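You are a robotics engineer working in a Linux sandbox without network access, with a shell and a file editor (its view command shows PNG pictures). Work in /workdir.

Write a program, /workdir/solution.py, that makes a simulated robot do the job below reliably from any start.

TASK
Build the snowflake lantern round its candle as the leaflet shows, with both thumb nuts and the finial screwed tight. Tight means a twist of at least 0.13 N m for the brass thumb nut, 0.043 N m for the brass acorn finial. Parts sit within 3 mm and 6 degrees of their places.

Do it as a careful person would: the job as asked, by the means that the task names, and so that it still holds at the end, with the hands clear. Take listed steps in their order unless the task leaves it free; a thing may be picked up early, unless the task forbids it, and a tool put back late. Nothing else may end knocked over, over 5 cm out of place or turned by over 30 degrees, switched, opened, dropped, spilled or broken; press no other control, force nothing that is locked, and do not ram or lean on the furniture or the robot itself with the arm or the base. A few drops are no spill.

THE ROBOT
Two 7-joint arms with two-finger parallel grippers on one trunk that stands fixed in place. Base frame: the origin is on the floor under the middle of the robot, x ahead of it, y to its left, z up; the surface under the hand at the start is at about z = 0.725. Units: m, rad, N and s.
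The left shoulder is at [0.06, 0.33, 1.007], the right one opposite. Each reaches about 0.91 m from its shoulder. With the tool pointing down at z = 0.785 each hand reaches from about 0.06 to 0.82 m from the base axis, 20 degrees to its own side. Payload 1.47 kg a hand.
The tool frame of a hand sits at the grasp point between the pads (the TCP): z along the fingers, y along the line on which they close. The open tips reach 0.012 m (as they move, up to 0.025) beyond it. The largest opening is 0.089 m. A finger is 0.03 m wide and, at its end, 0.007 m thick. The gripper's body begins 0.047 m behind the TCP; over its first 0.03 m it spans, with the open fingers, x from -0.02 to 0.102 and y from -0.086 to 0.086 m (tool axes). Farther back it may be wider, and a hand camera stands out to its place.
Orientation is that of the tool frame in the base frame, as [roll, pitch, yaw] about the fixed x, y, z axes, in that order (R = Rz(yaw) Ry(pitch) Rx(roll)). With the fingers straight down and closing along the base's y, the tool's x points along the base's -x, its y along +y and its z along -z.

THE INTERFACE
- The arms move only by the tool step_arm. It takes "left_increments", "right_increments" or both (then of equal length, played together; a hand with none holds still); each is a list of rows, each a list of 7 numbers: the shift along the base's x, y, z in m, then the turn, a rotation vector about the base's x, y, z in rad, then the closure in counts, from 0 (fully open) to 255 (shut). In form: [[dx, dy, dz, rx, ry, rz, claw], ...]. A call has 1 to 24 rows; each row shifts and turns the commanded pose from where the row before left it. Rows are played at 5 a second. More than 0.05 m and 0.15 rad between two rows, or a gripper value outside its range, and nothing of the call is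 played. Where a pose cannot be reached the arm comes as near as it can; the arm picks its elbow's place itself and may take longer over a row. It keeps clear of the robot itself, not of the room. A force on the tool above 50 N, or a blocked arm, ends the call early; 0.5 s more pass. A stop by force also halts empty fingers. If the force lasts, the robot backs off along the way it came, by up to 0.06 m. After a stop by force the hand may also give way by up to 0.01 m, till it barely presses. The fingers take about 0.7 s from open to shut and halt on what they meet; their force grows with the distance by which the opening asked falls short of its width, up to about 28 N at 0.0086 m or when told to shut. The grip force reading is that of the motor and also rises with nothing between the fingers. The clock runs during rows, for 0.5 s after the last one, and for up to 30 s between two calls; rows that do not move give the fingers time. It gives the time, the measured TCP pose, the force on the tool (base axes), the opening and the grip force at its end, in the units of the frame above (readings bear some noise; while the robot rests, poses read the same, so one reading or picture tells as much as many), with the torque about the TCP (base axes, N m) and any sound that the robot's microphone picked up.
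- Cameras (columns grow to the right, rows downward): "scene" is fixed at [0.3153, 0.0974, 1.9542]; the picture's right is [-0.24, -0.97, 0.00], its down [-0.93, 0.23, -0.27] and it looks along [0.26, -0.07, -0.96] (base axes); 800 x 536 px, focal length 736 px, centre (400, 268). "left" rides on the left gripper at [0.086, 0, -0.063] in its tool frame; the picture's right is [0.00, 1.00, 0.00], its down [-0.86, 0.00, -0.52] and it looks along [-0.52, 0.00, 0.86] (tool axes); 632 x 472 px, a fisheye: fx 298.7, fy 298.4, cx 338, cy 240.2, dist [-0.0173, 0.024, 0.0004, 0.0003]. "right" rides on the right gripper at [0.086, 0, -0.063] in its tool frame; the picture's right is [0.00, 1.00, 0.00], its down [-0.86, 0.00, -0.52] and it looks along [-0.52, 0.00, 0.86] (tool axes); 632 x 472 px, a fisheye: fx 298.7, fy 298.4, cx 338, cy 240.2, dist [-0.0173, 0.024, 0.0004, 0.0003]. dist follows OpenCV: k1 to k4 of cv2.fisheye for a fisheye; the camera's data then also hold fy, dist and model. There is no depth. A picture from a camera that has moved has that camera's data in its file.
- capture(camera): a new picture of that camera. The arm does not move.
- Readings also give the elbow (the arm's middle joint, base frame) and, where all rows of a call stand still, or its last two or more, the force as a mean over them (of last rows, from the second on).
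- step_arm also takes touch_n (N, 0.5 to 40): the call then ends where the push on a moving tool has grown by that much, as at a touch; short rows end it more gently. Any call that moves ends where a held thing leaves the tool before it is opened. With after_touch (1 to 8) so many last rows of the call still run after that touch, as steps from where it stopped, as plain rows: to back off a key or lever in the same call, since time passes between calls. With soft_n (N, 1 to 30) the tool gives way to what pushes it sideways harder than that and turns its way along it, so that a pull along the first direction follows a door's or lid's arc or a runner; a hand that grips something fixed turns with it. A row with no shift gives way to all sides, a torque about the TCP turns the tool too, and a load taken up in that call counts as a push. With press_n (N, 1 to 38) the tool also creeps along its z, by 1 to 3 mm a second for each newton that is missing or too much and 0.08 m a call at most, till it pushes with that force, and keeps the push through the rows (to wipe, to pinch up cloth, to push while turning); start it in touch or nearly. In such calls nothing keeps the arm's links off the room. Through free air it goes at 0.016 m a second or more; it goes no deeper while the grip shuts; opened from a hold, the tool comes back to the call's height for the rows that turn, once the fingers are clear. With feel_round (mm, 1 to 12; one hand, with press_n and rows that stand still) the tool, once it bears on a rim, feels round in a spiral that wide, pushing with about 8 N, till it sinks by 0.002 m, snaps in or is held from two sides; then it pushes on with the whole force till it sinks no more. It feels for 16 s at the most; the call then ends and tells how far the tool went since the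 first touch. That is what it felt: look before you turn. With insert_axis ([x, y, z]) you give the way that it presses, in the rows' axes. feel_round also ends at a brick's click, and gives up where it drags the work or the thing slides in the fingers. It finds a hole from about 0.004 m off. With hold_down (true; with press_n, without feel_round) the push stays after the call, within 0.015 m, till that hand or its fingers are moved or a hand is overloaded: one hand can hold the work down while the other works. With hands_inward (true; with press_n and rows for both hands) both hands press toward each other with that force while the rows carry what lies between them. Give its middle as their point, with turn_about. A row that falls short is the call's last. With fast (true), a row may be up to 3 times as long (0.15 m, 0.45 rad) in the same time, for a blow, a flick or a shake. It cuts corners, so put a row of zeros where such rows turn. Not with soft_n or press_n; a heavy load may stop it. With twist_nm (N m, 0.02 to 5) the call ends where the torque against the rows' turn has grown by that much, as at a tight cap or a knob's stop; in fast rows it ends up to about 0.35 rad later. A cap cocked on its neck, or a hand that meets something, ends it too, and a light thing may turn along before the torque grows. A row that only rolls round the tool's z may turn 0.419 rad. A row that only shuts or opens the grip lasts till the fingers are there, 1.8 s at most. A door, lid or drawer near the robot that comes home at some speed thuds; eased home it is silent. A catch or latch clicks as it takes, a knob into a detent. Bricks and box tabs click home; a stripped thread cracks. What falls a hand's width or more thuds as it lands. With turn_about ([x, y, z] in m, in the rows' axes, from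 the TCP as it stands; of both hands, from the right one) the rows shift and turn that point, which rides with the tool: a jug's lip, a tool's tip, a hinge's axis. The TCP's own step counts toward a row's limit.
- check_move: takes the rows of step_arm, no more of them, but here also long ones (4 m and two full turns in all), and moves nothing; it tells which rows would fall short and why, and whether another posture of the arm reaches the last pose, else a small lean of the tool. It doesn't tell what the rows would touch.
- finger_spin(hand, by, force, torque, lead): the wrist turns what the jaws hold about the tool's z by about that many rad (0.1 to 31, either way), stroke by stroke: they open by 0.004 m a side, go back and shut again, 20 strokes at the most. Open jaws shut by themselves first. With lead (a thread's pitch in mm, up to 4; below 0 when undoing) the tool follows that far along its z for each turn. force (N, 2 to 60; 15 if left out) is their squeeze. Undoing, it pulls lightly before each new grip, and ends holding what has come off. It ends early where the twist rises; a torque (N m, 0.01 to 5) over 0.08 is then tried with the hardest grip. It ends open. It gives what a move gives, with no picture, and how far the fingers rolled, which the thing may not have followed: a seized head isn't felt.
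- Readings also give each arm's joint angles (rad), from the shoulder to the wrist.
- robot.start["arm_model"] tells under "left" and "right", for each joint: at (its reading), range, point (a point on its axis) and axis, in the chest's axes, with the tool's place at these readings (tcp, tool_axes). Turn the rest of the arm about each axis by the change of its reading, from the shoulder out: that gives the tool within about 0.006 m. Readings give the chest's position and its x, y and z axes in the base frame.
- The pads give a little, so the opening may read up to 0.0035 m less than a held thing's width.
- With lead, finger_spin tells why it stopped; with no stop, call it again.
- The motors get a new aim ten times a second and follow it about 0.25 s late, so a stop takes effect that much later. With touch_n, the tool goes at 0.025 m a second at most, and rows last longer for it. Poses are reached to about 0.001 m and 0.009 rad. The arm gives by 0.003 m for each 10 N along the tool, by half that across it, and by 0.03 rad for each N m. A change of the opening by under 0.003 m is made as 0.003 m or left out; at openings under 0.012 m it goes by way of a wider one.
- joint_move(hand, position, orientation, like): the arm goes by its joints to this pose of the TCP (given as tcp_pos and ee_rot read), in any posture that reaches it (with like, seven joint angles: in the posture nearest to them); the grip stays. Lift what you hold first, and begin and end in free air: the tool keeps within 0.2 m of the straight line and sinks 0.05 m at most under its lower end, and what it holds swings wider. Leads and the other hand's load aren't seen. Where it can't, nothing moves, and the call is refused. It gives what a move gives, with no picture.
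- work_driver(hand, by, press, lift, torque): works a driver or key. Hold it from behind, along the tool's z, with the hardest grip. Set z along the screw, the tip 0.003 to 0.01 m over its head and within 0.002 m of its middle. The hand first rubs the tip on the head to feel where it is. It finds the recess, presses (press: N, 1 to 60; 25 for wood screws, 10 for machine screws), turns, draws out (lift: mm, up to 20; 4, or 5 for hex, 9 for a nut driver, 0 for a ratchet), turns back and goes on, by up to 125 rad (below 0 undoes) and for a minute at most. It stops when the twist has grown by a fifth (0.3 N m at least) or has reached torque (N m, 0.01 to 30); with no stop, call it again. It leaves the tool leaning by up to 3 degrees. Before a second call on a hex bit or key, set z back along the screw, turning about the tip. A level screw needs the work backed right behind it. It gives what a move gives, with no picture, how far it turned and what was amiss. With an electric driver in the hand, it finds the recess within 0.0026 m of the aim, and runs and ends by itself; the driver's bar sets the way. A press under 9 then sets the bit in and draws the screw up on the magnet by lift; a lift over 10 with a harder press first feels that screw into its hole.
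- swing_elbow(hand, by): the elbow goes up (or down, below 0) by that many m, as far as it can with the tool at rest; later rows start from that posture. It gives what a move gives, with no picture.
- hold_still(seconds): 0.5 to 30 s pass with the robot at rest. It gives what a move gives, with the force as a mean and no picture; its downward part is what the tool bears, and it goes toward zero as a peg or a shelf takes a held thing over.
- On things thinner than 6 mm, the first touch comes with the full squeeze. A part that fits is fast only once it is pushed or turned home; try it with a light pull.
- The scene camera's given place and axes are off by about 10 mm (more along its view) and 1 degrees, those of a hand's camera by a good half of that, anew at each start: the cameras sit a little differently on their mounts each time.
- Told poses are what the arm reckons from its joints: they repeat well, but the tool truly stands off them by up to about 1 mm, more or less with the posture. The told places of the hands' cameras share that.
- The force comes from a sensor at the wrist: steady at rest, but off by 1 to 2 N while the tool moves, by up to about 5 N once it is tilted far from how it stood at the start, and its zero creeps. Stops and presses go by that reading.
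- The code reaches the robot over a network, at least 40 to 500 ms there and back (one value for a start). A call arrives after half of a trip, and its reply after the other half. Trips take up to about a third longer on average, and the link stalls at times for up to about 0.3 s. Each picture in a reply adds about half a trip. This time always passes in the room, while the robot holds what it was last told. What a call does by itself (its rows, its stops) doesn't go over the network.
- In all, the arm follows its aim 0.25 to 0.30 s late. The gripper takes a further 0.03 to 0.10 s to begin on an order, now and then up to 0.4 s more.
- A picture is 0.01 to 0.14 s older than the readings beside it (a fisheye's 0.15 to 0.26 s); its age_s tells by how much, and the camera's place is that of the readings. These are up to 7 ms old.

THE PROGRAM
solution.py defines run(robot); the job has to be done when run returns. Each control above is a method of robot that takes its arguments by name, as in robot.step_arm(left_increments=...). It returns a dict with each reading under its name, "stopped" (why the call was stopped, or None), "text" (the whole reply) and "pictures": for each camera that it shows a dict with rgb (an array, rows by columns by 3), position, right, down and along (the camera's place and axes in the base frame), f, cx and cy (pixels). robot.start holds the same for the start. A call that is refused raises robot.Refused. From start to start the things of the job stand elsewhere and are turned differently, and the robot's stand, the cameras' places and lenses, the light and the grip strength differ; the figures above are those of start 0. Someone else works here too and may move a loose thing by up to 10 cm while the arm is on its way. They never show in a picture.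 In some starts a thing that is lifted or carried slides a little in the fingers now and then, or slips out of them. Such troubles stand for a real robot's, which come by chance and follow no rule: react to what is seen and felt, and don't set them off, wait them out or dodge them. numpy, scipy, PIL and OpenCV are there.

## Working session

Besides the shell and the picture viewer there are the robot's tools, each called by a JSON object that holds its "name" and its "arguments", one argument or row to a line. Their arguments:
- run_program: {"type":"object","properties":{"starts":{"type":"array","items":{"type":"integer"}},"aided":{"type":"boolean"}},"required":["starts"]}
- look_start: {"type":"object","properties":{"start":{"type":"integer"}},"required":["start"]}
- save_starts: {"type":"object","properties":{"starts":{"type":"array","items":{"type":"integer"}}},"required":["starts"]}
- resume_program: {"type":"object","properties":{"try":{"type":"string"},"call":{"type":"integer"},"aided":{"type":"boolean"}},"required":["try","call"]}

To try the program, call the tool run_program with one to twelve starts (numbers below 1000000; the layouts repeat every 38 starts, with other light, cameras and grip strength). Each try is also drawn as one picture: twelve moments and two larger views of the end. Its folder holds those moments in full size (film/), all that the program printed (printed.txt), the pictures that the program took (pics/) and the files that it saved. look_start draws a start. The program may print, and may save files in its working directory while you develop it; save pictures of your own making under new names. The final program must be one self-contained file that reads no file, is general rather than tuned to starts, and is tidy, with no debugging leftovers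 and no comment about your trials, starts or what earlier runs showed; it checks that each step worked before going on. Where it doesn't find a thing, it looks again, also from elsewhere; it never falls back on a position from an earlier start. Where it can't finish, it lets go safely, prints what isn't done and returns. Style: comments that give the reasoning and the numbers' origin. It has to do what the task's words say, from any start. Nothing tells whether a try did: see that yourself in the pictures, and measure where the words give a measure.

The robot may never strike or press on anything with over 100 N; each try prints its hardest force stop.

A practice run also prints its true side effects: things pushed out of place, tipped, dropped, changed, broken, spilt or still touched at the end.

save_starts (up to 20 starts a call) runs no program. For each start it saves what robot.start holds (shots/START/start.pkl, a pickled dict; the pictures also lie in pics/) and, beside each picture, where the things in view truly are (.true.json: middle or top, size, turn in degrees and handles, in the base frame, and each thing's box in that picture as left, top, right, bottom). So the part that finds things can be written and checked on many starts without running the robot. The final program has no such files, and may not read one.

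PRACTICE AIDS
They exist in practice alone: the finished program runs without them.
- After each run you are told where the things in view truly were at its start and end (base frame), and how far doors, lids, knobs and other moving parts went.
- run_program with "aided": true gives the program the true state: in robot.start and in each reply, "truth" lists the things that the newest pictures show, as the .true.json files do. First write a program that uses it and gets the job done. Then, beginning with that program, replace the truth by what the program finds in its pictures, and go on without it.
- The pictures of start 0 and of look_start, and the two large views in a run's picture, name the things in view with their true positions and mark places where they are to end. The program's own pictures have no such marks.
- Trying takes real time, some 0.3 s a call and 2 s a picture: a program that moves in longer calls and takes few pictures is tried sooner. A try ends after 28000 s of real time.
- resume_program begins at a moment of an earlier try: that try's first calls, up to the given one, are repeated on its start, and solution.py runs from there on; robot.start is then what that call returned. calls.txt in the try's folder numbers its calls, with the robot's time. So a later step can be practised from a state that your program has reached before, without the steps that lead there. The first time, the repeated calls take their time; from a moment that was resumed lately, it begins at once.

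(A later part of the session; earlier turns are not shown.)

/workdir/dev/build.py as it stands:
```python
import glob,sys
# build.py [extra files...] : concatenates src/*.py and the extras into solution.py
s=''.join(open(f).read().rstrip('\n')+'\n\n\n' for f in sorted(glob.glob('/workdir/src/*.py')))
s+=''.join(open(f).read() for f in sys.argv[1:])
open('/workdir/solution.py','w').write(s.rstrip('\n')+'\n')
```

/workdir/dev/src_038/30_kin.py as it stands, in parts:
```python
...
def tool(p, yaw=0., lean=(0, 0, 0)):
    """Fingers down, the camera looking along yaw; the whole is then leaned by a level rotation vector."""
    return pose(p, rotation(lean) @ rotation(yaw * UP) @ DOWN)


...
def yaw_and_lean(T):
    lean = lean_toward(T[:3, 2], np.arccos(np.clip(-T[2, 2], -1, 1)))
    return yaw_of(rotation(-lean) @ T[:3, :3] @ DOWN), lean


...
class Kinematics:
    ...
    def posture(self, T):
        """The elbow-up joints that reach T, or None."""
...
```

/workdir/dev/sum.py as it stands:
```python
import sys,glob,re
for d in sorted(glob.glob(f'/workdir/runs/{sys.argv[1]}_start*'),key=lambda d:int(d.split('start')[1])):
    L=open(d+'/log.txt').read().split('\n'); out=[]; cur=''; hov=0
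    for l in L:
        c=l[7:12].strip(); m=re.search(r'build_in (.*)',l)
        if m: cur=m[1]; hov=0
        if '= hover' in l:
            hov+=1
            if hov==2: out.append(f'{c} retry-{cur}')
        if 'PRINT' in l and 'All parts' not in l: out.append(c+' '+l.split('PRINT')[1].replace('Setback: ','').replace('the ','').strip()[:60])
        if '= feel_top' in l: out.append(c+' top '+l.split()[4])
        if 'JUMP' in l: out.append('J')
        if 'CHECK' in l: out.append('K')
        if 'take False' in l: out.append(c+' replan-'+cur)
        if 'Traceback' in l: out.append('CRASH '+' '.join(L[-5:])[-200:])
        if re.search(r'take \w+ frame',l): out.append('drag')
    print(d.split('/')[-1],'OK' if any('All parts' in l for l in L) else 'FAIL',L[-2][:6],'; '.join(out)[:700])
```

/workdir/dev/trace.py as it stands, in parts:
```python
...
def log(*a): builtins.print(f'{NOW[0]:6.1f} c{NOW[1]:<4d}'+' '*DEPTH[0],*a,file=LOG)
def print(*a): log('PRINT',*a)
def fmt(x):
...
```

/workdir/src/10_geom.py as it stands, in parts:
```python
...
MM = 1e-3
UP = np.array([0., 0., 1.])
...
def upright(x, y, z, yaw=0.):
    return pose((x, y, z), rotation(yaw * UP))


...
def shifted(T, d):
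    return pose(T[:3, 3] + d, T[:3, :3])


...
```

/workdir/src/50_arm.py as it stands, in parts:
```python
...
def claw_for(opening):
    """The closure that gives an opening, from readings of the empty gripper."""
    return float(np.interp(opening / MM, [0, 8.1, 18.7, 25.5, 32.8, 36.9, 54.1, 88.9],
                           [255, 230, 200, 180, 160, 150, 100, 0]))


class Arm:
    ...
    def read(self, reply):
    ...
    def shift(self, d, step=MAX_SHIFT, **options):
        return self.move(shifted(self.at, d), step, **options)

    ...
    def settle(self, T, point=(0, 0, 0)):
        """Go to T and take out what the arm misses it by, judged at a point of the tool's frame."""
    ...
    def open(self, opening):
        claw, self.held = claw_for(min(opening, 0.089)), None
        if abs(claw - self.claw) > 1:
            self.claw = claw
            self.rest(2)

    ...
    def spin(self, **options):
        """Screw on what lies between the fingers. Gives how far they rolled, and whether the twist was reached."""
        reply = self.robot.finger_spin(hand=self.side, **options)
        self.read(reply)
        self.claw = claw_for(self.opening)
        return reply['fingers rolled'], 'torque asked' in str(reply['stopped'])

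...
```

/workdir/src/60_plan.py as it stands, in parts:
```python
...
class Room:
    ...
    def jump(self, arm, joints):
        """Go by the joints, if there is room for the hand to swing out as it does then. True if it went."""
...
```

{"name": "run_program", "arguments": {
  "starts": [181,182,183,184,185,186,187,188,189,190,191,192],
  "aided": true
}}

```text
start 181: the program ran to its end; ended at 1141 s after 452 calls; force stops 0; side effects: none; picture: runs/052_start181/film.png
truly, at the start (base frame, m): red lantern frame middle [0.705, -0.123, 0.81], turned 92.0 degrees; cream church candle middle [0.521, -0.053, 0.772], turned 160.0 degrees; snowflake pane middle [0.562, 0.066, 0.793], turned -82.0 degrees; snowflake pane middle [0.61, 0.073, 0.793], turned -82.0 degrees; snowflake pane middle [0.653, 0.079, 0.793], turned -82.0 degrees; snowflake pane middle [0.7, 0.086, 0.793], turned -82.0 degrees; red top rim middle [0.688, -0.454, 0.731], turned 26.0 degrees; green lantern roof middle [0.839, 0.243, 0.761], turned 145.0 degrees; brass thumb nut middle [0.593, -0.247, 0.732], turned -177.0 degrees; brass thumb nut middle [0.492, -0.315, 0.732], turned -8.0 degrees; brass acorn finial middle [0.68, 0.277, 0.737], turned 30.0 degrees
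truly, at the end (base frame, m): red lantern frame middle [0.398, -0.11, 0.81], turned 104.0 degrees; cream church candle middle [0.398, -0.11, 0.785], turned -41.0 degrees; snowflake pane middle [0.384, -0.056, 0.807], turned 14.0 degrees; snowflake pane middle [0.343, -0.124, 0.807], turned -76.0 degrees; snowflake pane middle [0.453, -0.097, 0.807], turned -76.0 degrees; snowflake pane middle [0.412, -0.164, 0.807], turned 14.0 degrees; red top rim middle [0.399, -0.11, 0.877], turned 104.0 degrees; green lantern roof middle [0.839, 0.243, 0.761], turned 145.0 degrees; brass thumb nut middle [0.466, -0.151, 0.89], turned -146.0 degrees; brass thumb nut middle [0.33, -0.069, 0.89], turned -29.0 degrees; brass acorn finial middle [0.68, 0.277, 0.737], turned 30.0 degrees

start 182: the program ran to its end; ended at 1224 s after 457 calls; force stops 0; side effects: none; picture: runs/052_start182/film.png
truly, at the start (base frame, m): red lantern frame middle [0.507, -0.183, 0.81], turned 75.0 degrees; cream church candle middle [0.558, -0.353, 0.772], turned 34.0 degrees; snowflake pane middle [0.567, 0.045, 0.793], turned -100.0 degrees; snowflake pane middle [0.614, 0.037, 0.793], turned -100.0 degrees; snowflake pane middle [0.658, 0.03, 0.793], turned -100.0 degrees; snowflake pane middle [0.705, 0.022, 0.793], turned -100.0 degrees; red top rim middle [0.721, -0.486, 0.731], turned 2.0 degrees; green lantern roof middle [0.705, 0.261, 0.761], turned -49.0 degrees; brass thumb nut middle [0.702, -0.084, 0.732], turned -177.0 degrees; brass thumb nut middle [0.694, -0.246, 0.732], turned -15.0 degrees; brass acorn finial middle [0.483, 0.004, 0.737], turned -154.0 degrees
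truly, at the end (base frame, m): red lantern frame middle [0.507, -0.183, 0.81], turned 75.0 degrees; cream church candle middle [0.507, -0.184, 0.785], turned 53.0 degrees; snowflake pane middle [0.493, -0.237, 0.807], turned 165.0 degrees; snowflake pane middle [0.562, -0.196, 0.807], turned -105.0 degrees; snowflake pane middle [0.521, -0.129, 0.807], turned -14.0 degrees; snowflake pane middle [0.453, -0.17, 0.807], turned -105.0 degrees; red top rim middle [0.508, -0.183, 0.877], turned -105.0 degrees; green lantern roof middle [0.508, -0.183, 0.911], turned 76.0 degrees; brass thumb nut middle [0.547, -0.251, 0.89], turned 113.0 degrees; brass thumb nut middle [0.467, -0.115, 0.89], turned 35.0 degrees; brass acorn finial middle [0.508, -0.183, 0.955], turned -65.0 degrees

start 183: the program ran to its end; ended at 1199 s after 455 calls; force stops 0; side effects: none; picture: runs/052_start183/film.png
truly, at the start (base frame, m): red lantern frame middle [0.516, -0.094, 0.81], turned -160.0 degrees; cream church candle middle [0.454, -0.352, 0.772], turned 123.0 degrees; snowflake pane middle [0.584, 0.121, 0.793], turned -99.0 degrees; snowflake pane middle [0.632, 0.113, 0.793], turned -99.0 degrees; snowflake pane middle [0.675, 0.106, 0.793], turned -99.0 degrees; snowflake pane middle [0.722, 0.098, 0.793], turned -99.0 degrees; red top rim middle [0.731, -0.37, 0.731], turned -123.0 degrees; green lantern roof middle [0.49, 0.316, 0.761], turned 74.0 degrees; brass thumb nut middle [0.589, -0.243, 0.732], turned -100.0 degrees; brass thumb nut middle [0.653, -0.148, 0.732], turned 21.0 degrees; brass acorn finial middle [0.694, 0.298, 0.737], turned 52.0 degrees
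truly, at the end (base frame, m): red lantern frame middle [0.516, -0.092, 0.81], turned -160.0 degrees; cream church candle middle [0.516, -0.092, 0.785], turned -92.0 degrees; snowflake pane middle [0.569, -0.072, 0.807], turned -69.0 degrees; snowflake pane middle [0.496, -0.04, 0.807], turned 21.0 degrees; red top rim middle [0.516, -0.091, 0.877], turned 21.0 degrees; green lantern roof middle [0.516, -0.091, 0.911], turned -158.0 degrees; brass thumb nut middle [0.549, -0.02, 0.89], turned -80.0 degrees; brass thumb nut middle [0.483, -0.164, 0.89], turned -120.0 degrees; brass acorn finial middle [0.516, -0.091, 0.955], turned -118.0 degrees

start 184: the program ran to its end; ended at 1296 s after 503 calls; force stops 0; side effects: none; picture: runs/052_start184/film.png
truly, at the start (base frame, m): red lantern frame middle [0.561, 0.012, 0.81], turned -86.0 degrees; cream church candle middle [0.66, -0.175, 0.772], turned 139.0 degrees; snowflake pane middle [0.467, 0.238, 0.793], turned -95.0 degrees; snowflake pane middle [0.515, 0.233, 0.793], turned -95.0 degrees; snowflake pane middle [0.558, 0.229, 0.793], turned -95.0 degrees; snowflake pane middle [0.606, 0.225, 0.793], turned -95.0 degrees; red top rim middle [0.758, -0.327, 0.731], turned -93.0 degrees; green lantern roof middle [0.625, 0.472, 0.761], turned 88.0 degrees; brass thumb nut middle [0.74, -0.133, 0.732], turned 111.0 degrees; brass thumb nut middle [0.392, -0.236, 0.732], turned 100.0 degrees; brass acorn finial middle [0.554, 0.349, 0.737], turned -3.0 degrees; pane holder middle [0.536, 0.231, 0.739], turned -95.0 degrees
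truly, at the end (base frame, m): red lantern frame middle [0.561, 0.011, 0.81], turned -86.0 degrees; cream church candle middle [0.561, 0.012, 0.785], turned -52.0 degrees; snowflake pane middle [0.616, 0.015, 0.807], turned -86.0 degrees; snowflake pane middle [0.505, 0.007, 0.807], turned -86.0 degrees; snowflake pane middle [0.556, 0.068, 0.807], turned -176.0 degrees; snowflake pane middle [0.565, -0.044, 0.807], turned -176.0 degrees; red top rim middle [0.561, 0.011, 0.877], turned 95.0 degrees; green lantern roof middle [0.561, 0.011, 0.911], turned -175.0 degrees; brass thumb nut middle [0.501, 0.063, 0.89], turned -26.0 degrees; brass thumb nut middle [0.621, -0.041, 0.89], turned 97.0 degrees; brass acorn finial middle [0.561, 0.011, 0.955], turned -160.0 degrees

start 185: the program ran to its end; ended at 1387 s after 479 calls; force stops 0; side effects: none; picture: runs/052_start185/film.png
truly, at the start (base frame, m): red lantern frame middle [0.521, -0.078, 0.81], turned 96.0 degrees; cream church candle middle [0.687, -0.254, 0.772], turned -16.0 degrees; snowflake pane middle [0.49, 0.116, 0.793], turned -75.0 degrees; snowflake pane middle [0.537, 0.128, 0.793], turned -75.0 degrees; snowflake pane middle [0.579, 0.14, 0.793], turned -75.0 degrees; snowflake pane middle [0.625, 0.152, 0.793], turned -75.0 degrees; red top rim middle [0.655, -0.424, 0.731], turned 12.0 degrees; green lantern roof middle [0.73, 0.415, 0.761], turned -43.0 degrees; brass thumb nut middle [0.65, -0.117, 0.732], turned -146.0 degrees; brass thumb nut middle [0.67, -0.037, 0.732], turned 114.0 degrees; brass acorn finial middle [0.728, 0.269, 0.737], turned 23.0 degrees
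truly, at the end (base frame, m): red lantern frame middle [0.521, -0.078, 0.81], turned 96.0 degrees; cream church candle middle [0.52, -0.077, 0.785], turned -107.0 degrees; snowflake pane middle [0.576, -0.072, 0.807], turned -85.0 degrees; snowflake pane middle [0.515, -0.022, 0.807], turned 6.0 degrees; snowflake pane middle [0.465, -0.082, 0.807], turned -84.0 degrees; red top rim middle [0.52, -0.078, 0.877], turned 95.0 degrees; green lantern roof middle [0.52, -0.078, 0.911], turned -84.0 degrees; brass thumb nut middle [0.459, -0.027, 0.89], turned -89.0 degrees; brass thumb nut middle [0.582, -0.128, 0.89], turned 12.0 degrees; brass acorn finial middle [0.52, -0.078, 0.955], turned 110.0 degrees

start 186: the program ran to its end; ended at 1373 s after 542 calls; force stops 0; side effects: none; picture: runs/052_start186/film.png
truly, at the start (base frame, m): red lantern frame middle [0.711, -0.073, 0.81], turned 5.0 degrees; cream church candle middle [0.793, -0.252, 0.772], turned 175.0 degrees; snowflake pane middle [0.557, 0.123, 0.793], turned -89.0 degrees; snowflake pane middle [0.605, 0.123, 0.793], turned -89.0 degrees; snowflake pane middle [0.648, 0.124, 0.793], turned -89.0 degrees; snowflake pane middle [0.696, 0.125, 0.793], turned -89.0 degrees; red top rim middle [0.57, -0.273, 0.731], turned -1.0 degrees; green lantern roof middle [0.673, 0.295, 0.761], turned -171.0 degrees; brass thumb nut middle [0.542, -0.065, 0.732], turned 103.0 degrees; brass thumb nut middle [0.744, -0.193, 0.732], turned 169.0 degrees; brass acorn finial middle [0.766, 0.206, 0.737], turned 151.0 degrees; pane holder middle [0.627, 0.124, 0.739], turned -89.0 degrees
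truly, at the end (base frame, m): red lantern frame middle [0.46, -0.071, 0.81], turned 6.0 degrees; snowflake pane middle [0.465, -0.127, 0.807], turned -175.0 degrees; red top rim middle [0.46, -0.07, 0.877], turned 6.0 degrees; green lantern roof middle [0.46, -0.07, 0.911], turned -174.0 degrees; brass thumb nut middle [0.41, -0.132, 0.89], turned -111.0 degrees; brass thumb nut middle [0.51, -0.01, 0.89], turned -131.0 degrees; brass acorn finial middle [0.46, -0.07, 0.955], turned -94.0 degrees

start 187: the program ran to its end; ended at 1694 s after 904 calls; force stops 0; side effects: none; picture: runs/052_start187/film.png
truly, at the start (base frame, m): red lantern frame middle [0.512, -0.077, 0.81], turned -142.0 degrees; cream church candle middle [0.713, -0.208, 0.772], turned -30.0 degrees; snowflake pane middle [0.619, 0.169, 0.793], turned -108.0 degrees; snowflake pane middle [0.664, 0.154, 0.793], turned -108.0 degrees; snowflake pane middle [0.706, 0.14, 0.793], turned -108.0 degrees; snowflake pane middle [0.751, 0.125, 0.793], turned -108.0 degrees; red top rim middle [0.699, -0.396, 0.731], turned 164.0 degrees; green lantern roof middle [0.772, 0.384, 0.761], turned -88.0 degrees; brass thumb nut middle [0.677, -0.137, 0.732], turned 5.0 degrees; brass thumb nut middle [0.49, -0.266, 0.732], turned -115.0 degrees; brass acorn finial middle [0.619, 0.324, 0.737], turned 38.0 degrees
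truly, at the end (base frame, m): red lantern frame middle [0.512, -0.077, 0.81], turned -142.0 degrees; cream church candle middle [0.512, -0.077, 0.785], turned -3.0 degrees; snowflake pane middle [0.543, 0.21, 0.741], turned -108.0 degrees; snowflake pane middle [0.478, -0.033, 0.807], turned -142.0 degrees; snowflake pane middle [0.556, -0.042, 0.807], turned -52.0 degrees; snowflake pane middle [0.467, -0.111, 0.807], turned 128.0 degrees; red top rim middle [0.699, -0.396, 0.731], turned 164.0 degrees; green lantern roof middle [0.772, 0.384, 0.761], turned -88.0 degrees; brass thumb nut middle [0.677, -0.137, 0.732], turned 5.0 degrees; brass thumb nut middle [0.49, -0.266, 0.732], turned -115.0 degrees; brass acorn finial middle [0.619, 0.324, 0.737], turned 38.0 degrees

start 188: the program ran to its end; ended at 1149 s after 432 calls; force stops 0; side effects: none; picture: runs/052_start188/film.png
truly, at the start (base frame, m): red lantern frame middle [0.521, -0.239, 0.81], turned 94.0 degrees; cream church candle middle [0.756, -0.279, 0.772], turned 174.0 degrees; snowflake pane middle [0.565, 0.041, 0.793], turned -80.0 degrees; snowflake pane middle [0.613, 0.049, 0.793], turned -80.0 degrees; snowflake pane middle [0.656, 0.057, 0.793], turned -80.0 degrees; snowflake pane middle [0.703, 0.066, 0.793], turned -80.0 degrees; red top rim middle [0.725, -0.517, 0.731], turned -111.0 degrees; green lantern roof middle [0.525, 0.214, 0.761], turned 94.0 degrees; brass thumb nut middle [0.671, -0.277, 0.732], turned 34.0 degrees; brass thumb nut middle [0.674, -0.184, 0.732], turned -72.0 degrees; brass acorn finial middle [0.7, -0.088, 0.737], turned 91.0 degrees
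truly, at the end (base frame, m): red lantern frame middle [0.521, -0.238, 0.81], turned 94.0 degrees; cream church candle middle [0.521, -0.237, 0.785], turned -66.0 degrees; snowflake pane middle [0.464, -0.241, 0.807], turned -86.0 degrees; snowflake pane middle [0.524, -0.293, 0.807], turned -176.0 degrees; snowflake pane middle [0.576, -0.233, 0.807], turned 94.0 degrees; snowflake pane middle [0.517, -0.182, 0.807], turned 4.0 degrees; red top rim middle [0.522, -0.238, 0.877], turned 94.0 degrees; green lantern roof middle [0.521, -0.238, 0.911], turned -86.0 degrees; brass thumb nut middle [0.461, -0.186, 0.89], turned 146.0 degrees; brass thumb nut middle [0.58, -0.29, 0.89], turned 166.0 degrees; brass acorn finial middle [0.521, -0.238, 0.955], turned -142.0 degrees

start 189: the program ran to its end; ended at 1321 s after 525 calls; force stops 0; side effects: none; picture: runs/052_start189/film.png
truly, at the start (base frame, m): red lantern frame middle [0.538, 0.043, 0.81], turned -86.0 degrees; cream church candle middle [0.571, -0.149, 0.772], turned -145.0 degrees; snowflake pane middle [0.587, 0.241, 0.793], turned -89.0 degrees; snowflake pane middle [0.635, 0.242, 0.793], turned -89.0 degrees; snowflake pane middle [0.679, 0.243, 0.793], turned -89.0 degrees; snowflake pane middle [0.727, 0.244, 0.793], turned -89.0 degrees; red top rim middle [0.761, -0.336, 0.731], turned -39.0 degrees; green lantern roof middle [0.593, 0.397, 0.761], turned 109.0 degrees; brass thumb nut middle [0.686, 0.067, 0.732], turned 66.0 degrees; brass thumb nut middle [0.733, 0.09, 0.732], turned -157.0 degrees; brass acorn finial middle [0.366, 0.318, 0.737], turned 142.0 degrees
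truly, at the end (base frame, m): red lantern frame middle [0.539, 0.043, 0.81], turned -86.0 degrees; cream church candle middle [0.538, 0.043, 0.785], turned 110.0 degrees; snowflake pane middle [0.483, 0.039, 0.807], turned 94.0 degrees; snowflake pane middle [0.534, 0.099, 0.807], turned -176.0 degrees; snowflake pane middle [0.594, 0.048, 0.807], turned 94.0 degrees; snowflake pane middle [0.544, -0.013, 0.807], turned -176.0 degrees; red top rim middle [0.538, 0.043, 0.877], turned -86.0 degrees; green lantern roof middle [0.538, 0.043, 0.911], turned -175.0 degrees; brass thumb nut middle [0.478, 0.095, 0.89], turned -23.0 degrees; brass thumb nut middle [0.599, -0.008, 0.89], turned -125.0 degrees; brass acorn finial middle [0.538, 0.043, 0.955], turned 81.0 degrees

start 190: the program ran to its end; ended at 1169 s after 405 calls; force stops 0; side effects: none; picture: runs/052_start190/film.png
truly, at the start (base frame, m): red lantern frame middle [0.635, 0.005, 0.81], turned -100.0 degrees; cream church candle middle [0.729, -0.145, 0.772], turned -40.0 degrees; snowflake pane middle [0.609, 0.182, 0.793], turned -76.0 degrees; snowflake pane middle [0.655, 0.194, 0.793], turned -76.0 degrees; snowflake pane middle [0.698, 0.204, 0.793], turned -76.0 degrees; snowflake pane middle [0.744, 0.216, 0.793], turned -76.0 degrees; red top rim middle [0.773, -0.357, 0.731], turned -57.0 degrees; green lantern roof middle [0.737, 0.366, 0.761], turned -105.0 degrees; brass thumb nut middle [0.649, -0.198, 0.732], turned 110.0 degrees; brass thumb nut middle [0.606, -0.325, 0.732], turned -79.0 degrees; brass acorn finial middle [0.427, 0.007, 0.737], turned 121.0 degrees
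truly, at the end (base frame, m): red lantern frame middle [0.634, 0.005, 0.81], turned -100.0 degrees; snowflake pane middle [0.579, 0.015, 0.807], turned 80.0 degrees; red top rim middle [0.634, 0.005, 0.877], turned -100.0 degrees; green lantern roof middle [0.633, 0.005, 0.911], turned 80.0 degrees; brass thumb nut middle [0.589, 0.07, 0.89], turned 111.0 degrees; brass thumb nut middle [0.68, -0.06, 0.89], turned -35.0 degrees; brass acorn finial middle [0.633, 0.005, 0.955], turned 36.0 degrees

start 191: the program ran to its end; ended at 1176 s after 459 calls; force stops 0; side effects: none; picture: runs/052_start191/film.png
truly, at the start (base frame, m): red lantern frame middle [0.569, -0.036, 0.81], turned -88.0 degrees; cream church candle middle [0.674, -0.177, 0.772], turned -38.0 degrees; snowflake pane middle [0.432, 0.197, 0.793], turned -119.0 degrees; snowflake pane middle [0.474, 0.174, 0.793], turned -119.0 degrees; snowflake pane middle [0.512, 0.154, 0.793], turned -119.0 degrees; snowflake pane middle [0.554, 0.131, 0.793], turned -119.0 degrees; red top rim middle [0.577, -0.384, 0.731], turned -47.0 degrees; green lantern roof middle [0.603, 0.356, 0.761], turned 100.0 degrees; brass thumb nut middle [0.684, -0.019, 0.732], turned -160.0 degrees; brass thumb nut middle [0.528, -0.215, 0.732], turned 164.0 degrees; brass acorn finial middle [0.742, 0.265, 0.737], turned -176.0 degrees; pane holder middle [0.493, 0.164, 0.739], turned -119.0 degrees
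truly, at the end (base frame, m): red lantern frame middle [0.483, -0.061, 0.81], turned -87.0 degrees; red top rim middle [0.484, -0.06, 0.877], turned -87.0 degrees; green lantern roof middle [0.484, -0.061, 0.911], turned -177.0 degrees; brass thumb nut middle [0.542, -0.114, 0.89], turned 64.0 degrees; brass thumb nut middle [0.424, -0.007, 0.89], turned -91.0 degrees; brass acorn finial middle [0.484, -0.061, 0.955], turned 84.0 degrees

start 192: the program ran to its end; ended at 1230 s after 477 calls; force stops 0; side effects: none; picture: runs/052_start192/film.png
truly, at the start (base frame, m): red lantern frame middle [0.564, -0.179, 0.81], turned -64.0 degrees; cream church candle middle [0.658, -0.342, 0.772], turned -5.0 degrees; snowflake pane middle [0.6, 0.035, 0.793], turned -90.0 degrees; snowflake pane middle [0.648, 0.035, 0.793], turned -90.0 degrees; snowflake pane middle [0.692, 0.035, 0.793], turned -90.0 degrees; snowflake pane middle [0.74, 0.035, 0.793], turned -90.0 degrees; red top rim middle [0.762, -0.531, 0.731], turned -13.0 degrees; green lantern roof middle [0.695, 0.22, 0.761], turned -85.0 degrees; brass thumb nut middle [0.562, -0.416, 0.732], turned -123.0 degrees; brass thumb nut middle [0.725, -0.275, 0.732], turned 44.0 degrees; brass acorn finial middle [0.497, -0.037, 0.737], turned 156.0 degrees
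truly, at the end (base frame, m): red lantern frame middle [0.564, -0.18, 0.81], turned -64.0 degrees; cream church candle middle [0.564, -0.179, 0.785], turned 76.0 degrees; snowflake pane middle [0.54, -0.129, 0.807], turned -154.0 degrees; red top rim middle [0.565, -0.181, 0.877], turned 116.0 degrees; green lantern roof middle [0.565, -0.181, 0.911], turned -64.0 degrees; brass thumb nut middle [0.489, -0.154, 0.89], turned 116.0 degrees; brass thumb nut middle [0.639, -0.206, 0.89], turned -135.0 degrees; brass acorn finial middle [0.565, -0.181, 0.955], turned -51.0 degrees
```

```bash
cd /workdir && python dev/sum.py 052
```

```text
052_start181 FAIL 1141.3 drag; c196 retry-pane; c227 top -0.0009; c254 retry-pane; c288 retry-pane; c446 Not done: other nut is on its stud, but does not screw down ; c452 Not screwed tight: other nut; c452 Not built in: roof, finial
052_start182 OK 1223.4 c378 replan-finial
052_start183 OK 1199.2 
052_start184 OK 1296.2 
052_start185 OK 1387.0 c229 fingers met something on their way to rim
052_start186 OK 1372.6 drag; c317 nut is not where it was
052_start187 FAIL 1693.7 c123 retry-pane; c134 top -0.0003; c165 retry-pane; c184 top -0.0003; c218 retry-pane; c264 retry-pane; c435 pane slipped out of fingers; c446 fingers did not close on pane as they should; c491 fingers did not close on pane as they should; c535 fingers did not close on pane as they should; c581 fingers did not close on pane as they should; c626 fingers did not close on pane as they should; c674 fingers did not close on pane as they should; c719 no way to bring pane to its place; c762 fingers did not close on pane as they should; c805 fingers did not close on pane as they should; c855 fingers did not close on pane as they should; c897 fingers did not close on pane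 as they should; c904 Not bui
052_start188 OK 1148.9 J; c185 retry-pane
052_start189 OK 1321.3 c125 top -0.0008; c219 top -0.0006; c322 nut slipped out of fingers; c406 roof slipped out of fingers
052_start190 OK 1168.4 J
052_start191 OK 1175.8 J; drag; c197 retry-pane; c230 retry-pane; c263 retry-rim
052_start192 OK 1229.7 c73 replan-candle; c186 retry-pane
```

```bash
cd /workdir && awk '$2 ~ /^c/ {n=substr($2,2)+0; if (n>=345) print}' runs/052_start181/log.txt | grep -v "park\|   look" | cut -c1-330 | head -70
```

```text
 647.2 c350   = take True op 0.0207 
 647.2 c350   bring right
 651.0 c353    = see_in_hand None grasp [0.3, 0.0, 27.5] tilt 0.2  ttilt 0 err [-0.7, 0.8, 0.4] yaw -2.5 
 651.0 c353    = see 0.0005 frame <0.4158 -0.1222 0.7250 y94.0 t0.0> ttilt 0 err [-0.2, -0.2, -6.0] yaw 1.0 
 651.0 c353   = bring <-0.0560 -0.0560 0.1580 y0.0 t0.0>  
 651.0 c353   set_on_stud right <-0.0560 -0.0560 0.1580 y0.0 t0.0>
 654.4 c355    = hover True <0.4761 -0.1742 0.9253 y139.5 t0.3> 
 655.8 c356    = weigh 0.4800  
 658.0 c357     STOP in row 7 (right hand): the force on the tool changed by as muc [0.4766, -0.1739, 0.9226] [0.1, 0.5, 0.3] [-0.05, -0.01, -0.02] {}
 658.0 c357    = lower True (0.0150)<0.4766 -0.1739 0.9226 y139.4 t0.2>[0.1 0.5 0.3] foot 0.8951 
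 666.0 c359    STOP in row 8 (right hand): it sank and bears again, or is held fro [0.4741, -0.1738, 0.9165] [0.7, 0.2, 0.3] [-0.09, -0.01, 0.0] {'the right tool went since the first touch': [-0.003, -0.0001, -0.006]}
 667.4 c360   screw
 734.8 c365    SPIN {'hand': 'right', 'by': 31, 'lead': 1.0, 'torque': 0.2} {'stopped': None, 'time_s': 734.8, 'fingers rolled': 20.42, 'strokes': 7} [0.475, -0.1743, 0.915] [-0.03, 0.01, -0.03] [0.148, -0.017, 0.206, 2.217, 0.014, 0.955, 2.642]
 804.1 c372    SPIN {'hand': 'right', 'by': 24.58, 'lead': 1.0, 'torque': 0.2} {'stopped': None, 'time_s': 804.1, 'fingers rolled': 16.93, 'strokes': 6} [0.474, -0.1749, 0.9122] [-0.03, -0.03, -0.03] [0.134, -0.024, 0.227, 2.236, -0.003, 0.932, 2.74]
 824.3 c376    SPIN {'hand': 'right', 'by': 7.649999999999999, 'lead': 1.0, 'torque': 0.2} {'stopped': 'the twist at the wrist rose to the torque asked for', 'time_s': 824.3, 'fingers rolled': 0.803, 'strokes': 2} [0.4751, -0.175, 0.912] [-0.06, 0.04, -0.02] [0.154, -0.023, 0.204, 2.232, 0.003, 0.932, 1.332]
 825.9 c377  build_in other nut
 825.9 c377   take right other nut <0.4918 -0.3164 0.7534 y61.8 t0.0>
 832.9 c381    = see 0.0028 other nut <0.4913 -0.3136 0.7250 y0.0 t0.0> ttilt 0 err [-0.7, 1.4, 0.1] yaw 8.0 
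 834.9 c383    = see 0.0003 other nut <0.4914 -0.3133 0.7250 y0.0 t0.0> ttilt 0 err [-0.6, 1.7, 0.1] yaw 8.0 
 848.9 c392   = take True op 0.0207 
 848.9 c392   bring right
 852.9 c395    = see_in_hand None grasp [0.4, -0.0, 28.8] tilt 0.3  ttilt 0 err [0.2, 1.0, 0.1] yaw 8.7 
 852.9 c395    = see 0.0019 frame <0.4171 -0.1224 0.7250 y93.7 t0.0> ttilt 0 err [0.1, 0.6, -6.0] yaw 0.7 
 852.9 c395   = bring <0.0560 0.0560 0.1580 y0.0 t0.0>  
 852.9 c395   set_on_stud right <0.0560 0.0560 0.1580 y0.0 t0.0>
 861.1 c401    = hover True <0.3571 -0.0701 0.9267 y48.8 t0.1> 
 862.6 c402    = weigh 0.5600  
 865.9 c403     STOP in row 13 (right hand): the force on the tool changed by as mu [0.357, -0.0695, 0.9176] [-0.3, 0.5, 0.2] [-0.01, -0.01, -0.02] {}
 865.9 c403    = lower True (0.0150)<0.3570 -0.0695 0.9176 y48.8 t0.1>[-0.3  0.5  0.2] foot 0.8888 
 867.4 c404   screw
 932.3 c406    SPIN {'hand': 'right', 'by': 31, 'lead': 1.0, 'torque': 0.2} {'stopped': None, 'time_s': 932.3, 'fingers rolled': 19.373, 'strokes': 7} [0.354, -0.0708, 0.9152] [-0.07, -0.03, -0.02] [-0.599, -0.588, 1.206, 2.363, 0.616, 1.107, 3.058]
 937.6 c408    swing_elbow {'hand': 'right', 'by': 0.02}
1003.6 c413    SPIN {'hand': 'right', 'by': 25.627, 'lead': 1.0, 'torque': 0.2} {'stopped': None, 'time_s': 1003.6, 'fingers rolled': 17.628, 'strokes': 7} [0.3544, -0.066, 0.9114] [0.0, -0.02, -0.03] [-0.489, -0.45, 1.141, 2.381, 0.492, 1.014, 3.056]
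1008.9 c415    swing_elbow {'hand': 'right', 'by': 0.02}
1048.8 c421    SPIN {'hand': 'right', 'by': 7.998999999999995, 'lead': 1.0, 'torque': 0.2} {'stopped': 'the arm has no room for the strokes', 'time_s': 1048.8, 'fingers rolled': 1.676, 'strokes': 6} [0.353, -0.0643, 0.9126] [-0.01, 0.0, -0.03] [-0.908, -1.258, 1.232, 2.293, 1.121, 1.606, 3.061]
1055.0 c423    swing_elbow {'hand': 'right', 'by': 0.17438762605374603}
1103.5 c426    SPIN {'hand': 'right', 'by': 6.322999999999993, 'lead': 1.0, 'torque': 0.2} {'stopped': 'the grip shut on nothing', 'time_s': 1103.5, 'fingers rolled': 5.079, 'strokes': 4} [0.3577, -0.0605, 0.91] [-0.02, -0.08, -0.02] [0.005, -0.197, 0.71, 2.372, 0.159, 0.934, 0.248]
1111.9 c432    SPIN {'hand': 'right', 'by': 8, 'lead': 0.1, 'torque': 0.16} {'stopped': 'the jaws are shut, and hold nothing', 'time_s': 1111.9, 'fingers rolled': 0.0, 'strokes': 0} [0.3573, -0.0699, 0.9129] [-0.01, -0.06, -0.03] [0.009, -0.234, 0.686, 2.395, 0.187, 0.937, 0.206]
1113.0 c433    swing_elbow {'hand': 'right', 'by': 0.02}
1121.4 c439    SPIN {'hand': 'right', 'by': 8, 'lead': 0.1, 'torque': 0.16} {'stopped': 'the jaws are shut, and hold nothing', 'time_s': 1121.4, 'fingers rolled': 0.0, 'strokes': 0} [0.3573, -0.0691, 0.9121] [-0.05, -0.12, -0.03] [0.01, -0.236, 0.689, 2.4, 0.182, 0.929, 0.215]
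1122.5 c440    swing_elbow {'hand': 'right', 'by': 0.02}
1126.1 c442    SPIN {'hand': 'right', 'by': 8, 'lead': 0.1, 'torque': 0.16} {'stopped': 'the jaws are shut, and hold nothing', 'time_s': 1126.1, 'fingers rolled': 0.0, 'strokes': 0} [0.3574, -0.0691, 0.9121] [-0.04, -0.09, -0.03] [0.009, -0.23, 0.688, 2.395, 0.185, 0.934, 0.209]
1127.2 c443    swing_elbow {'hand': 'right', 'by': 0.02}
1130.7 c445    SPIN {'hand': 'right', 'by': 8, 'lead': 0.1, 'torque': 0.16} {'stopped': 'the jaws are shut, and hold nothing', 'time_s': 1130.7, 'fingers rolled': 0.0, 'strokes': 0} [0.3574, -0.0691, 0.9121] [-0.07, -0.09, -0.03] [0.009, -0.23, 0.688, 2.395, 0.185, 0.934, 0.209]
1131.8 c446    swing_elbow {'hand': 'right', 'by': 0.02}
1131.8 c446  PRINT Not done: the other nut is on its stud, but does not screw down tight
1131.8 c446  wind_up
1131.8 c446   draw_back
1136.1 c449   draw_back
1136.1 c449   draw_back
1136.1 c449   draw_back
1136.1 c449   draw_back
1136.1 c449   draw_back
1137.2 c450    swing_elbow {'hand': 'right', 'by': 0.02}
1141.3 c452   PRINT Not screwed tight: other nut
1141.3 c452   PRINT Not built in: roof, finial
1141.3 c452  END
```

```bash
cd /workdir && awk '$2 ~ /^c/ {n=substr($2,2)+0; if (n>=235 && n<=447) print}' runs/052_start187/log.txt | grep -v "park\|   look\|hover\|STOP in row .*force on" | cut -c1-170 | awk 'NR<=22 || NR>48'
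```

```text
 464.4 c236    = see 0.0008 holder <0.6841 0.1470 0.7250 y71.8 t0.0> ttilt 0 err [-0.9, -0.0, 0.0] yaw -0.2 
 478.1 c245   = take True op 0.0029 
 478.1 c245   bring right
 479.6 c246    swing_elbow {'hand': 'right', 'by': 0.04751444188014453}
 487.8 c250    = see_in_hand None grasp [42.7, 0.0, 112.9] tilt 0.2  ttilt 5 err [6.9, 1.7, 26.1] yaw 0.6 
 487.8 c250    = see 0.0048 frame <0.5083 -0.0804 0.7250 y37.5 t0.0> ttilt 0 err [-3.7, -3.4, -12.0] yaw -0.5 
 487.8 c250   = bring <-0.0000 -0.0560 0.0200 y180.0 t0.0>  
 487.8 c250   set_in right <0.5423 -0.1249 0.7450 y-142.5 t0.0> 0.1500 0.0010
 498.5 c257    = lower True (0.0340)<0.5459 -0.1207 1.0157 y37.5 t23.2>[ 0.8  0.7 -0.2] foot 0.8951 
 499.7 c259    = see_in_hand None grasp [42.7, 0.0, 112.9] tilt 0.3  ttilt 5 err [6.9, 2.0, 26.8] yaw 0.6 
 508.9 c265    = lower True (0.0340)<0.5455 -0.1223 1.0157 y37.5 t23.1>[ 0.8  0.7 -0.4] foot 0.8951 
 510.1 c267    = see_in_hand None grasp [42.7, 0.0, 112.9] tilt 0.3  ttilt 5 err [6.4, 1.3, 26.9] yaw 0.6 
 519.1 c273    = lower True (0.0340)<0.5474 -0.1222 1.0155 y37.6 t22.8>[0.6 0.8 0. ] foot 0.8949 
 520.6 c275    = see_in_hand None grasp [42.7, 0.0, 112.9] tilt 0.3  ttilt 5 err [6.6, 2.0, 27.2] yaw 0.6 
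 529.7 c281    = lower True (0.0340)<0.5447 -0.1238 1.0156 y37.3 t22.9>[ 0.6  0.8 -0.2] foot 0.8950 
 531.1 c283    = see_in_hand None grasp [42.7, 0.0, 112.9] tilt 0.1  ttilt 5 err [6.6, 2.1, 27.0] yaw 0.4 
 541.3 c290    = lower True (0.0340)<0.5486 -0.1205 1.0153 y37.3 t23.0>[ 0.5  0.6 -0.2] foot 0.8947 
 542.7 c292    = see_in_hand None grasp [42.7, 0.0, 112.9] tilt 0.4  ttilt 6 err [7.1, 1.9, 26.9] yaw 0.3 
 549.6 c296    = lower True (0.0340)<0.5440 -0.1237 1.0159 y37.3 t22.8>[ 0.6  0.8 -0.6] foot 0.8953 
 550.8 c298    = see_in_hand None grasp [42.7, 0.0, 112.9] tilt 0.2  ttilt 6 err [6.9, 1.3, 26.4] yaw -0.7 
 561.7 c305    = lower True (0.0340)<0.5501 -0.1189 1.0147 y37.8 t23.5>[ 0.7  0.9 -0.5] foot 0.8941 
 563.1 c307    = see_in_hand None grasp [42.7, 0.0, 112.9] tilt 0.6  ttilt 6 err [7.7, 1.3, 26.2] yaw -0.1 
 703.0 c405    = lower True (0.0340)<0.5543 -0.1153 1.0132 y37.4 t22.9>[ 0.7  0.5 -0.3] foot 0.8926 
 704.5 c407    = see_in_hand None grasp [42.7, 0.0, 112.9] tilt 0.1  ttilt 7 err [8.2, 2.7, 26.0] yaw -0.6 
 715.8 c414    = lower True (0.0340)<0.5377 -0.1288 1.0157 y37.4 t22.8>[ 0.5  0.2 -0.4] foot 0.8951 
 717.0 c416    = see_in_hand None grasp [42.7, 0.0, 112.9] tilt 0.2  ttilt 7 err [8.3, 2.4, 25.9] yaw -0.6 
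 727.5 c422    = lower True (0.0340)<0.5556 -0.1154 1.0130 y37.5 t23.1>[ 0.5  0.6 -0.4] foot 0.8924 
 728.9 c424    = see_in_hand None grasp [42.7, 0.0, 112.9] tilt 0.4  ttilt 8 err [8.7, 2.9, 26.4] yaw -0.6 
 728.9 c424    true_up right
 739.1 c429     = see 0.0005 holder <0.6846 0.1472 0.7250 y71.8 t0.0> ttilt 0 err [-0.4, 0.2, 0.0] yaw -0.2 
 742.9 c430     = lower True (0.0500)<0.6041 0.1686 0.9050 y-108.3 t23.1>[0.8 1.  0. ] foot 0.7844 
 752.1 c435  PRINT Setback: the pane slipped out of the fingers
 752.1 c435  draw_back
 753.6 c436  build_in pane
 753.6 c436   take right pane <0.6148 0.1655 0.8512 y-108.2 t22.9>
 757.5 c440    = see 0.0007 holder <0.6845 0.1473 0.7250 y71.5 t0.0> ttilt 0 err [-0.5, 0.3, 0.0] yaw -0.5 
 759.4 c442    = see 0.0009 holder <0.6843 0.1471 0.7250 y71.8 t0.0> ttilt 0 err [-0.7, 0.1, 0.0] yaw -0.2 
 766.6 c446  PRINT Setback: the fingers did not close on the pane as they should
 766.6 c446  draw_back
```

```bash
cd /workdir && python - <<'E'
import glob,re,ast
import numpy as np
P=[];n=0
for d in sorted(glob.glob('runs/0[345]*_start*')):
    try: L=open(d+'/log.txt').read().split('\n')
    except: continue
    if not L[0].strip().startswith('0.0 c0') : continue
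    cur=None
    for l in L:
        m=re.search(r' take \w+ (.*?) <.* t(\S+)>',l)
        if m: cur=(m[1],float(m[2]))
        m=re.search(r'see_in_hand.*ttilt (\d+) err (\[.*?\])',l)
        if m and cur and cur[0]=='pane':
            e=ast.literal_eval(m[2]); n+=1
            if e[2]>2.5 or int(m[1])>1: P.append((round(e[2]),int(m[1]),round(cur[1]),round(np.hypot(*e[:2]))))
            cur=None
print(n,'panes; (slide,swing,lean,lateral):',sorted(P))
R=[]
for d in sorted(glob.glob('runs/0[45]*_start*')):
    try: L=open(d+'/log.txt').read().split('\n')
    except: continue
    pos=None
    for l in L:
        m=re.search(r'= lower \w+ \(\S+\)<(\S+) (\S+)',l)
        if m: pos=np.array([float(m[1]),float(m[2])]); k=0
        if 'SPIN' in l and pos is not None:
            m=re.search(r"'stopped': (.*?), 'time_s.*rolled': ([\d.]+), 'strokes': (\d+).*?\} (\[.*?\]) (\[.*?\]) (\[.*?\])",l)
            if not m: continue
            p=np.array(ast.literal_eval(m[4])[:2]); q=ast.literal_eval(m[6])
            R.append((d[5:],k,float(m[2]),int(m[3]),np.linalg.norm(p-pos)*1e3,q,m[1][:30])); k+=1
print(len(R))
from collections import Counter
print(Counter(r[6] for r in R))
for k in (0,1,2):
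    A=[r for r in R if r[1]==k]
    sat=[r for r in A if abs(r[5][6])>3.0]; un=[r for r in A if abs(r[5][6])<=3.0]
    for nm,B in (('sat',sat),('unsat',un)):
        if B: print(k,nm,len(B),'drift pct',np.percentile([r[4] for r in B],[50,90,100]).round(1),'|q3|',np.percentile([abs(r[5][2]) for r in B],[50,90,100]).round(2),'per stroke',np.percentile([r[2]/max(r[3],1) for r in B],[10,50,90]).round(2),'q7',np.percentile([r[5][6] for r in B],[0,10,50,90,100]).round(2))
E
```

```text
384 panes; (slide,swing,lean,lateral): [(3, 0, 0, 2), (3, 0, 12, 1), (4, 0, 0, 0), (4, 0, 0, 1), (4, 0, 0, 1), (4, 0, 0, 1), (4, 0, 0, 2), (4, 0, 0, 2), (4, 1, 12, 1), (5, 1, 12, 1), (5, 2, 12, 2), (6, 0, 0, 1), (6, 0, 0, 1), (6, 0, 0, 1), (6, 1, 0, 0), (6, 1, 0, 1), (7, 0, 0, 1), (7, 0, 0, 1), (7, 0, 0, 1), (7, 0, 0, 1), (7, 0, 0, 1), (7, 0, 3, 2), (8, 0, 0, 2), (10, 0, 0, 0), (11, 0, 0, 2), (13, 0, 0, 0), (14, 4, 12, 4), (20, 0, 0, 1), (20, 0, 0, 2), (20, 1, 0, 1), (24, 1, 0, 1), (24, 1, 0, 2), (26, 5, 23, 7)]
442
Counter({'None': 270, "'the twist at the wrist rose t": 166, "'the jaws are shut, and hold n": 4, "'the arm has no room for the s": 1, "'the grip shut on nothing'": 1})
0 sat 11 drift pct [0.9 1.9 3.3] |q3| [0.77 0.96 1.21] per stroke [2.49 2.77 2.87] q7 [-3.07 -3.07 -3.01  3.06  3.07]
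0 unsat 156 drift pct [1.  2.2 3.6] |q3| [0.24 0.65 2.15] per stroke [2.52 2.76 2.89] q7 [-2.93 -2.74  2.65  2.79  2.9 ]
1 sat 7 drift pct [1.6 3.9 4.4] |q3| [0.82 1.18 1.23] per stroke [2.49 2.49 2.52] q7 [-3.07 -3.06 -3.04 -0.59  3.06]
1 unsat 160 drift pct [1.4 2.7 3.9] |q3| [0.25 0.63 2.15] per stroke [2.2  2.82 2.85] q7 [-3.   -2.72  0.96  2.79  2.86]
2 sat 1 drift pct [6.6 6.6 6.6] |q3| [1.23 1.23 1.23] per stroke [0.28 0.28 0.28] q7 [3.06 3.06 3.06 3.06 3.06]
2 unsat 100 drift pct [1.1 2.4 3.9] |q3| [0.21 0.46 2.64] per stroke [0.18 0.67 1.21] q7 [-2.19 -1.49  0.11  1.5   2.07]
```

```bash
cd /workdir && cat > dev/s_spin.py <<'E'
arm=J.arms[1]; arm.claw=claw_for(arm.opening)
log('start',arm.joints,fmt(arm.at),'plain',np.round(arm.kin.posture(arm.at),2))
p=arm.at[:3,3].copy(); p[2]=0.9177
for q7 in (-2.4,-1.2,0,1.5):
    arm.shift(0.05*UP,20*MM)
    T=tool(p+0.05*UP,yaw_and_lean(arm.at)[0]); q=arm.kin.posture(T)
    T=T@upright(0,0,0,(q7-q[6])*np.sign(arm.kin.roll)); q=arm.kin.posture(T)
    arm.jump(T,q); arm.settle(shifted(T,-0.05*UP)); log('before',q7,arm.joints,fmt(arm.at))
    went,_=arm.spin(by=8.5,lead=1.,torque=.2); p[2]-=went/6.283*MM
E
echo "dict(run='052_start181',call=404,built=['other nut'],script='s_spin.py')" > dev/res.txt
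python dev/build.py dev/trace.py dev/resume.py
```

```text
(no output)
```

{"name": "resume_program", "arguments": {
  "try": "052_start181",
  "call": 404,
  "aided": true
}}

```text
start 181: the program ran to its end; ended at 1026 s after 24 calls; force stops 0; side effects: none; picture: runs/053_start181/film.png
truly, at the start (base frame, m): red lantern frame middle [0.705, -0.123, 0.81], turned 92.0 degrees; cream church candle middle [0.521, -0.053, 0.772], turned 160.0 degrees; snowflake pane middle [0.562, 0.066, 0.793], turned -82.0 degrees; snowflake pane middle [0.61, 0.073, 0.793], turned -82.0 degrees; snowflake pane middle [0.653, 0.079, 0.793], turned -82.0 degrees; snowflake pane middle [0.7, 0.086, 0.793], turned -82.0 degrees; red top rim middle [0.688, -0.454, 0.731], turned 26.0 degrees; green lantern roof middle [0.839, 0.243, 0.761], turned 145.0 degrees; brass thumb nut middle [0.593, -0.247, 0.732], turned -177.0 degrees; brass thumb nut middle [0.492, -0.315, 0.732], turned -8.0 degrees; brass acorn finial middle [0.68, 0.277, 0.737], turned 30.0 degrees
truly, at the end (base frame, m): red lantern frame middle [0.416, -0.122, 0.81], turned 93.0 degrees; cream church candle middle [0.416, -0.123, 0.785], turned -52.0 degrees; snowflake pane middle [0.413, -0.067, 0.807], turned 3.0 degrees; snowflake pane middle [0.36, -0.125, 0.807], turned -87.0 degrees; snowflake pane middle [0.472, -0.118, 0.807], turned -87.0 degrees; snowflake pane middle [0.419, -0.178, 0.807], turned 4.0 degrees; red top rim middle [0.416, -0.123, 0.877], turned 94.0 degrees; green lantern roof middle [0.839, 0.243, 0.761], turned 145.0 degrees; brass thumb nut middle [0.475, -0.175, 0.89], turned -157.0 degrees; brass thumb nut middle [0.357, -0.069,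 0.891], turned -166.0 degrees; brass acorn finial middle [0.68, 0.277, 0.737], turned 30.0 degrees; pane holder middle [0.631, 0.076, 0.739], turned -82.0 degrees
```

```bash
cd /workdir && grep -v "JUMP" runs/053_start181/log.txt | cut -c1-300
```

```text
   0.0 c404  start [ 0.342 -0.201  0.367  2.391  0.091  0.941 -0.206] <0.3570 -0.0695 0.9178 y48.8 t0.1> plain [ 0.72 -0.19  0.    2.39  0.    0.94 -0.13]
 879.6 c411  before -2.4 [ 0.674 -0.188  0.047  2.391  0.005  0.939 -2.402] <0.3568 -0.0698 0.9180 y178.6 t0.3>
 909.0 c412  SPIN {'hand': 'right', 'by': 8.5, 'lead': 1.0, 'torque': 0.2} {'stopped': None, 'time_s': 909.0, 'fingers rolled': 8.5, 'strokes': 4} [0.3563, -0.0698, 0.9175] [0.01, 0.02, -0.03] [0.445, -0.199, 0.269, 2.398, 0.061, 0.934, -0.236]
 914.8 c415  before -1.2 [ 6.910e-01 -1.820e-01  3.000e-02  2.389e+00  2.000e-03  9.390e-01
 -1.194e+00] <0.3569 -0.0697 0.9161 y109.6 t0.3>
 943.8 c416  SPIN {'hand': 'right', 'by': 8.5, 'lead': 1.0, 'torque': 0.2} {'stopped': None, 'time_s': 943.8, 'fingers rolled': 8.5, 'strokes': 4} [0.3564, -0.0695, 0.9149] [-0.07, 0.0, -0.02] [0.391, -0.19, 0.319, 2.391, 0.077, 0.937, 0.97]
 949.5 c419  before 0 [ 0.696 -0.183  0.023  2.396  0.005  0.929 -0.003] <0.3568 -0.0694 0.9150 y41.2 t0.0>
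 978.2 c420  SPIN {'hand': 'right', 'by': 8.5, 'lead': 1.0, 'torque': 0.2} {'stopped': None, 'time_s': 978.2, 'fingers rolled': 8.5, 'strokes': 4} [0.3567, -0.0695, 0.9138] [-0.01, 0.01, -0.03] [0.339, -0.192, 0.372, 2.393, 0.086, 0.934, 2.154]
 988.4 c427  before 1.5 [ 0.679 -0.182  0.04   2.398  0.01   0.925  1.494] <0.3564 -0.0687 0.9136 y-44.7 t0.1>
1025.7 c428  SPIN {'hand': 'right', 'by': 8.5, 'lead': 1.0, 'torque': 0.2} {'stopped': None, 'time_s': 1025.7, 'fingers rolled': 8.5, 'strokes': 4} [0.356, -0.0689, 0.913] [-0.02, -0.04, -0.03] [0.524, -0.183, 0.195, 2.398, 0.04, 0.925, 0.557]
1025.7 c428  END
```

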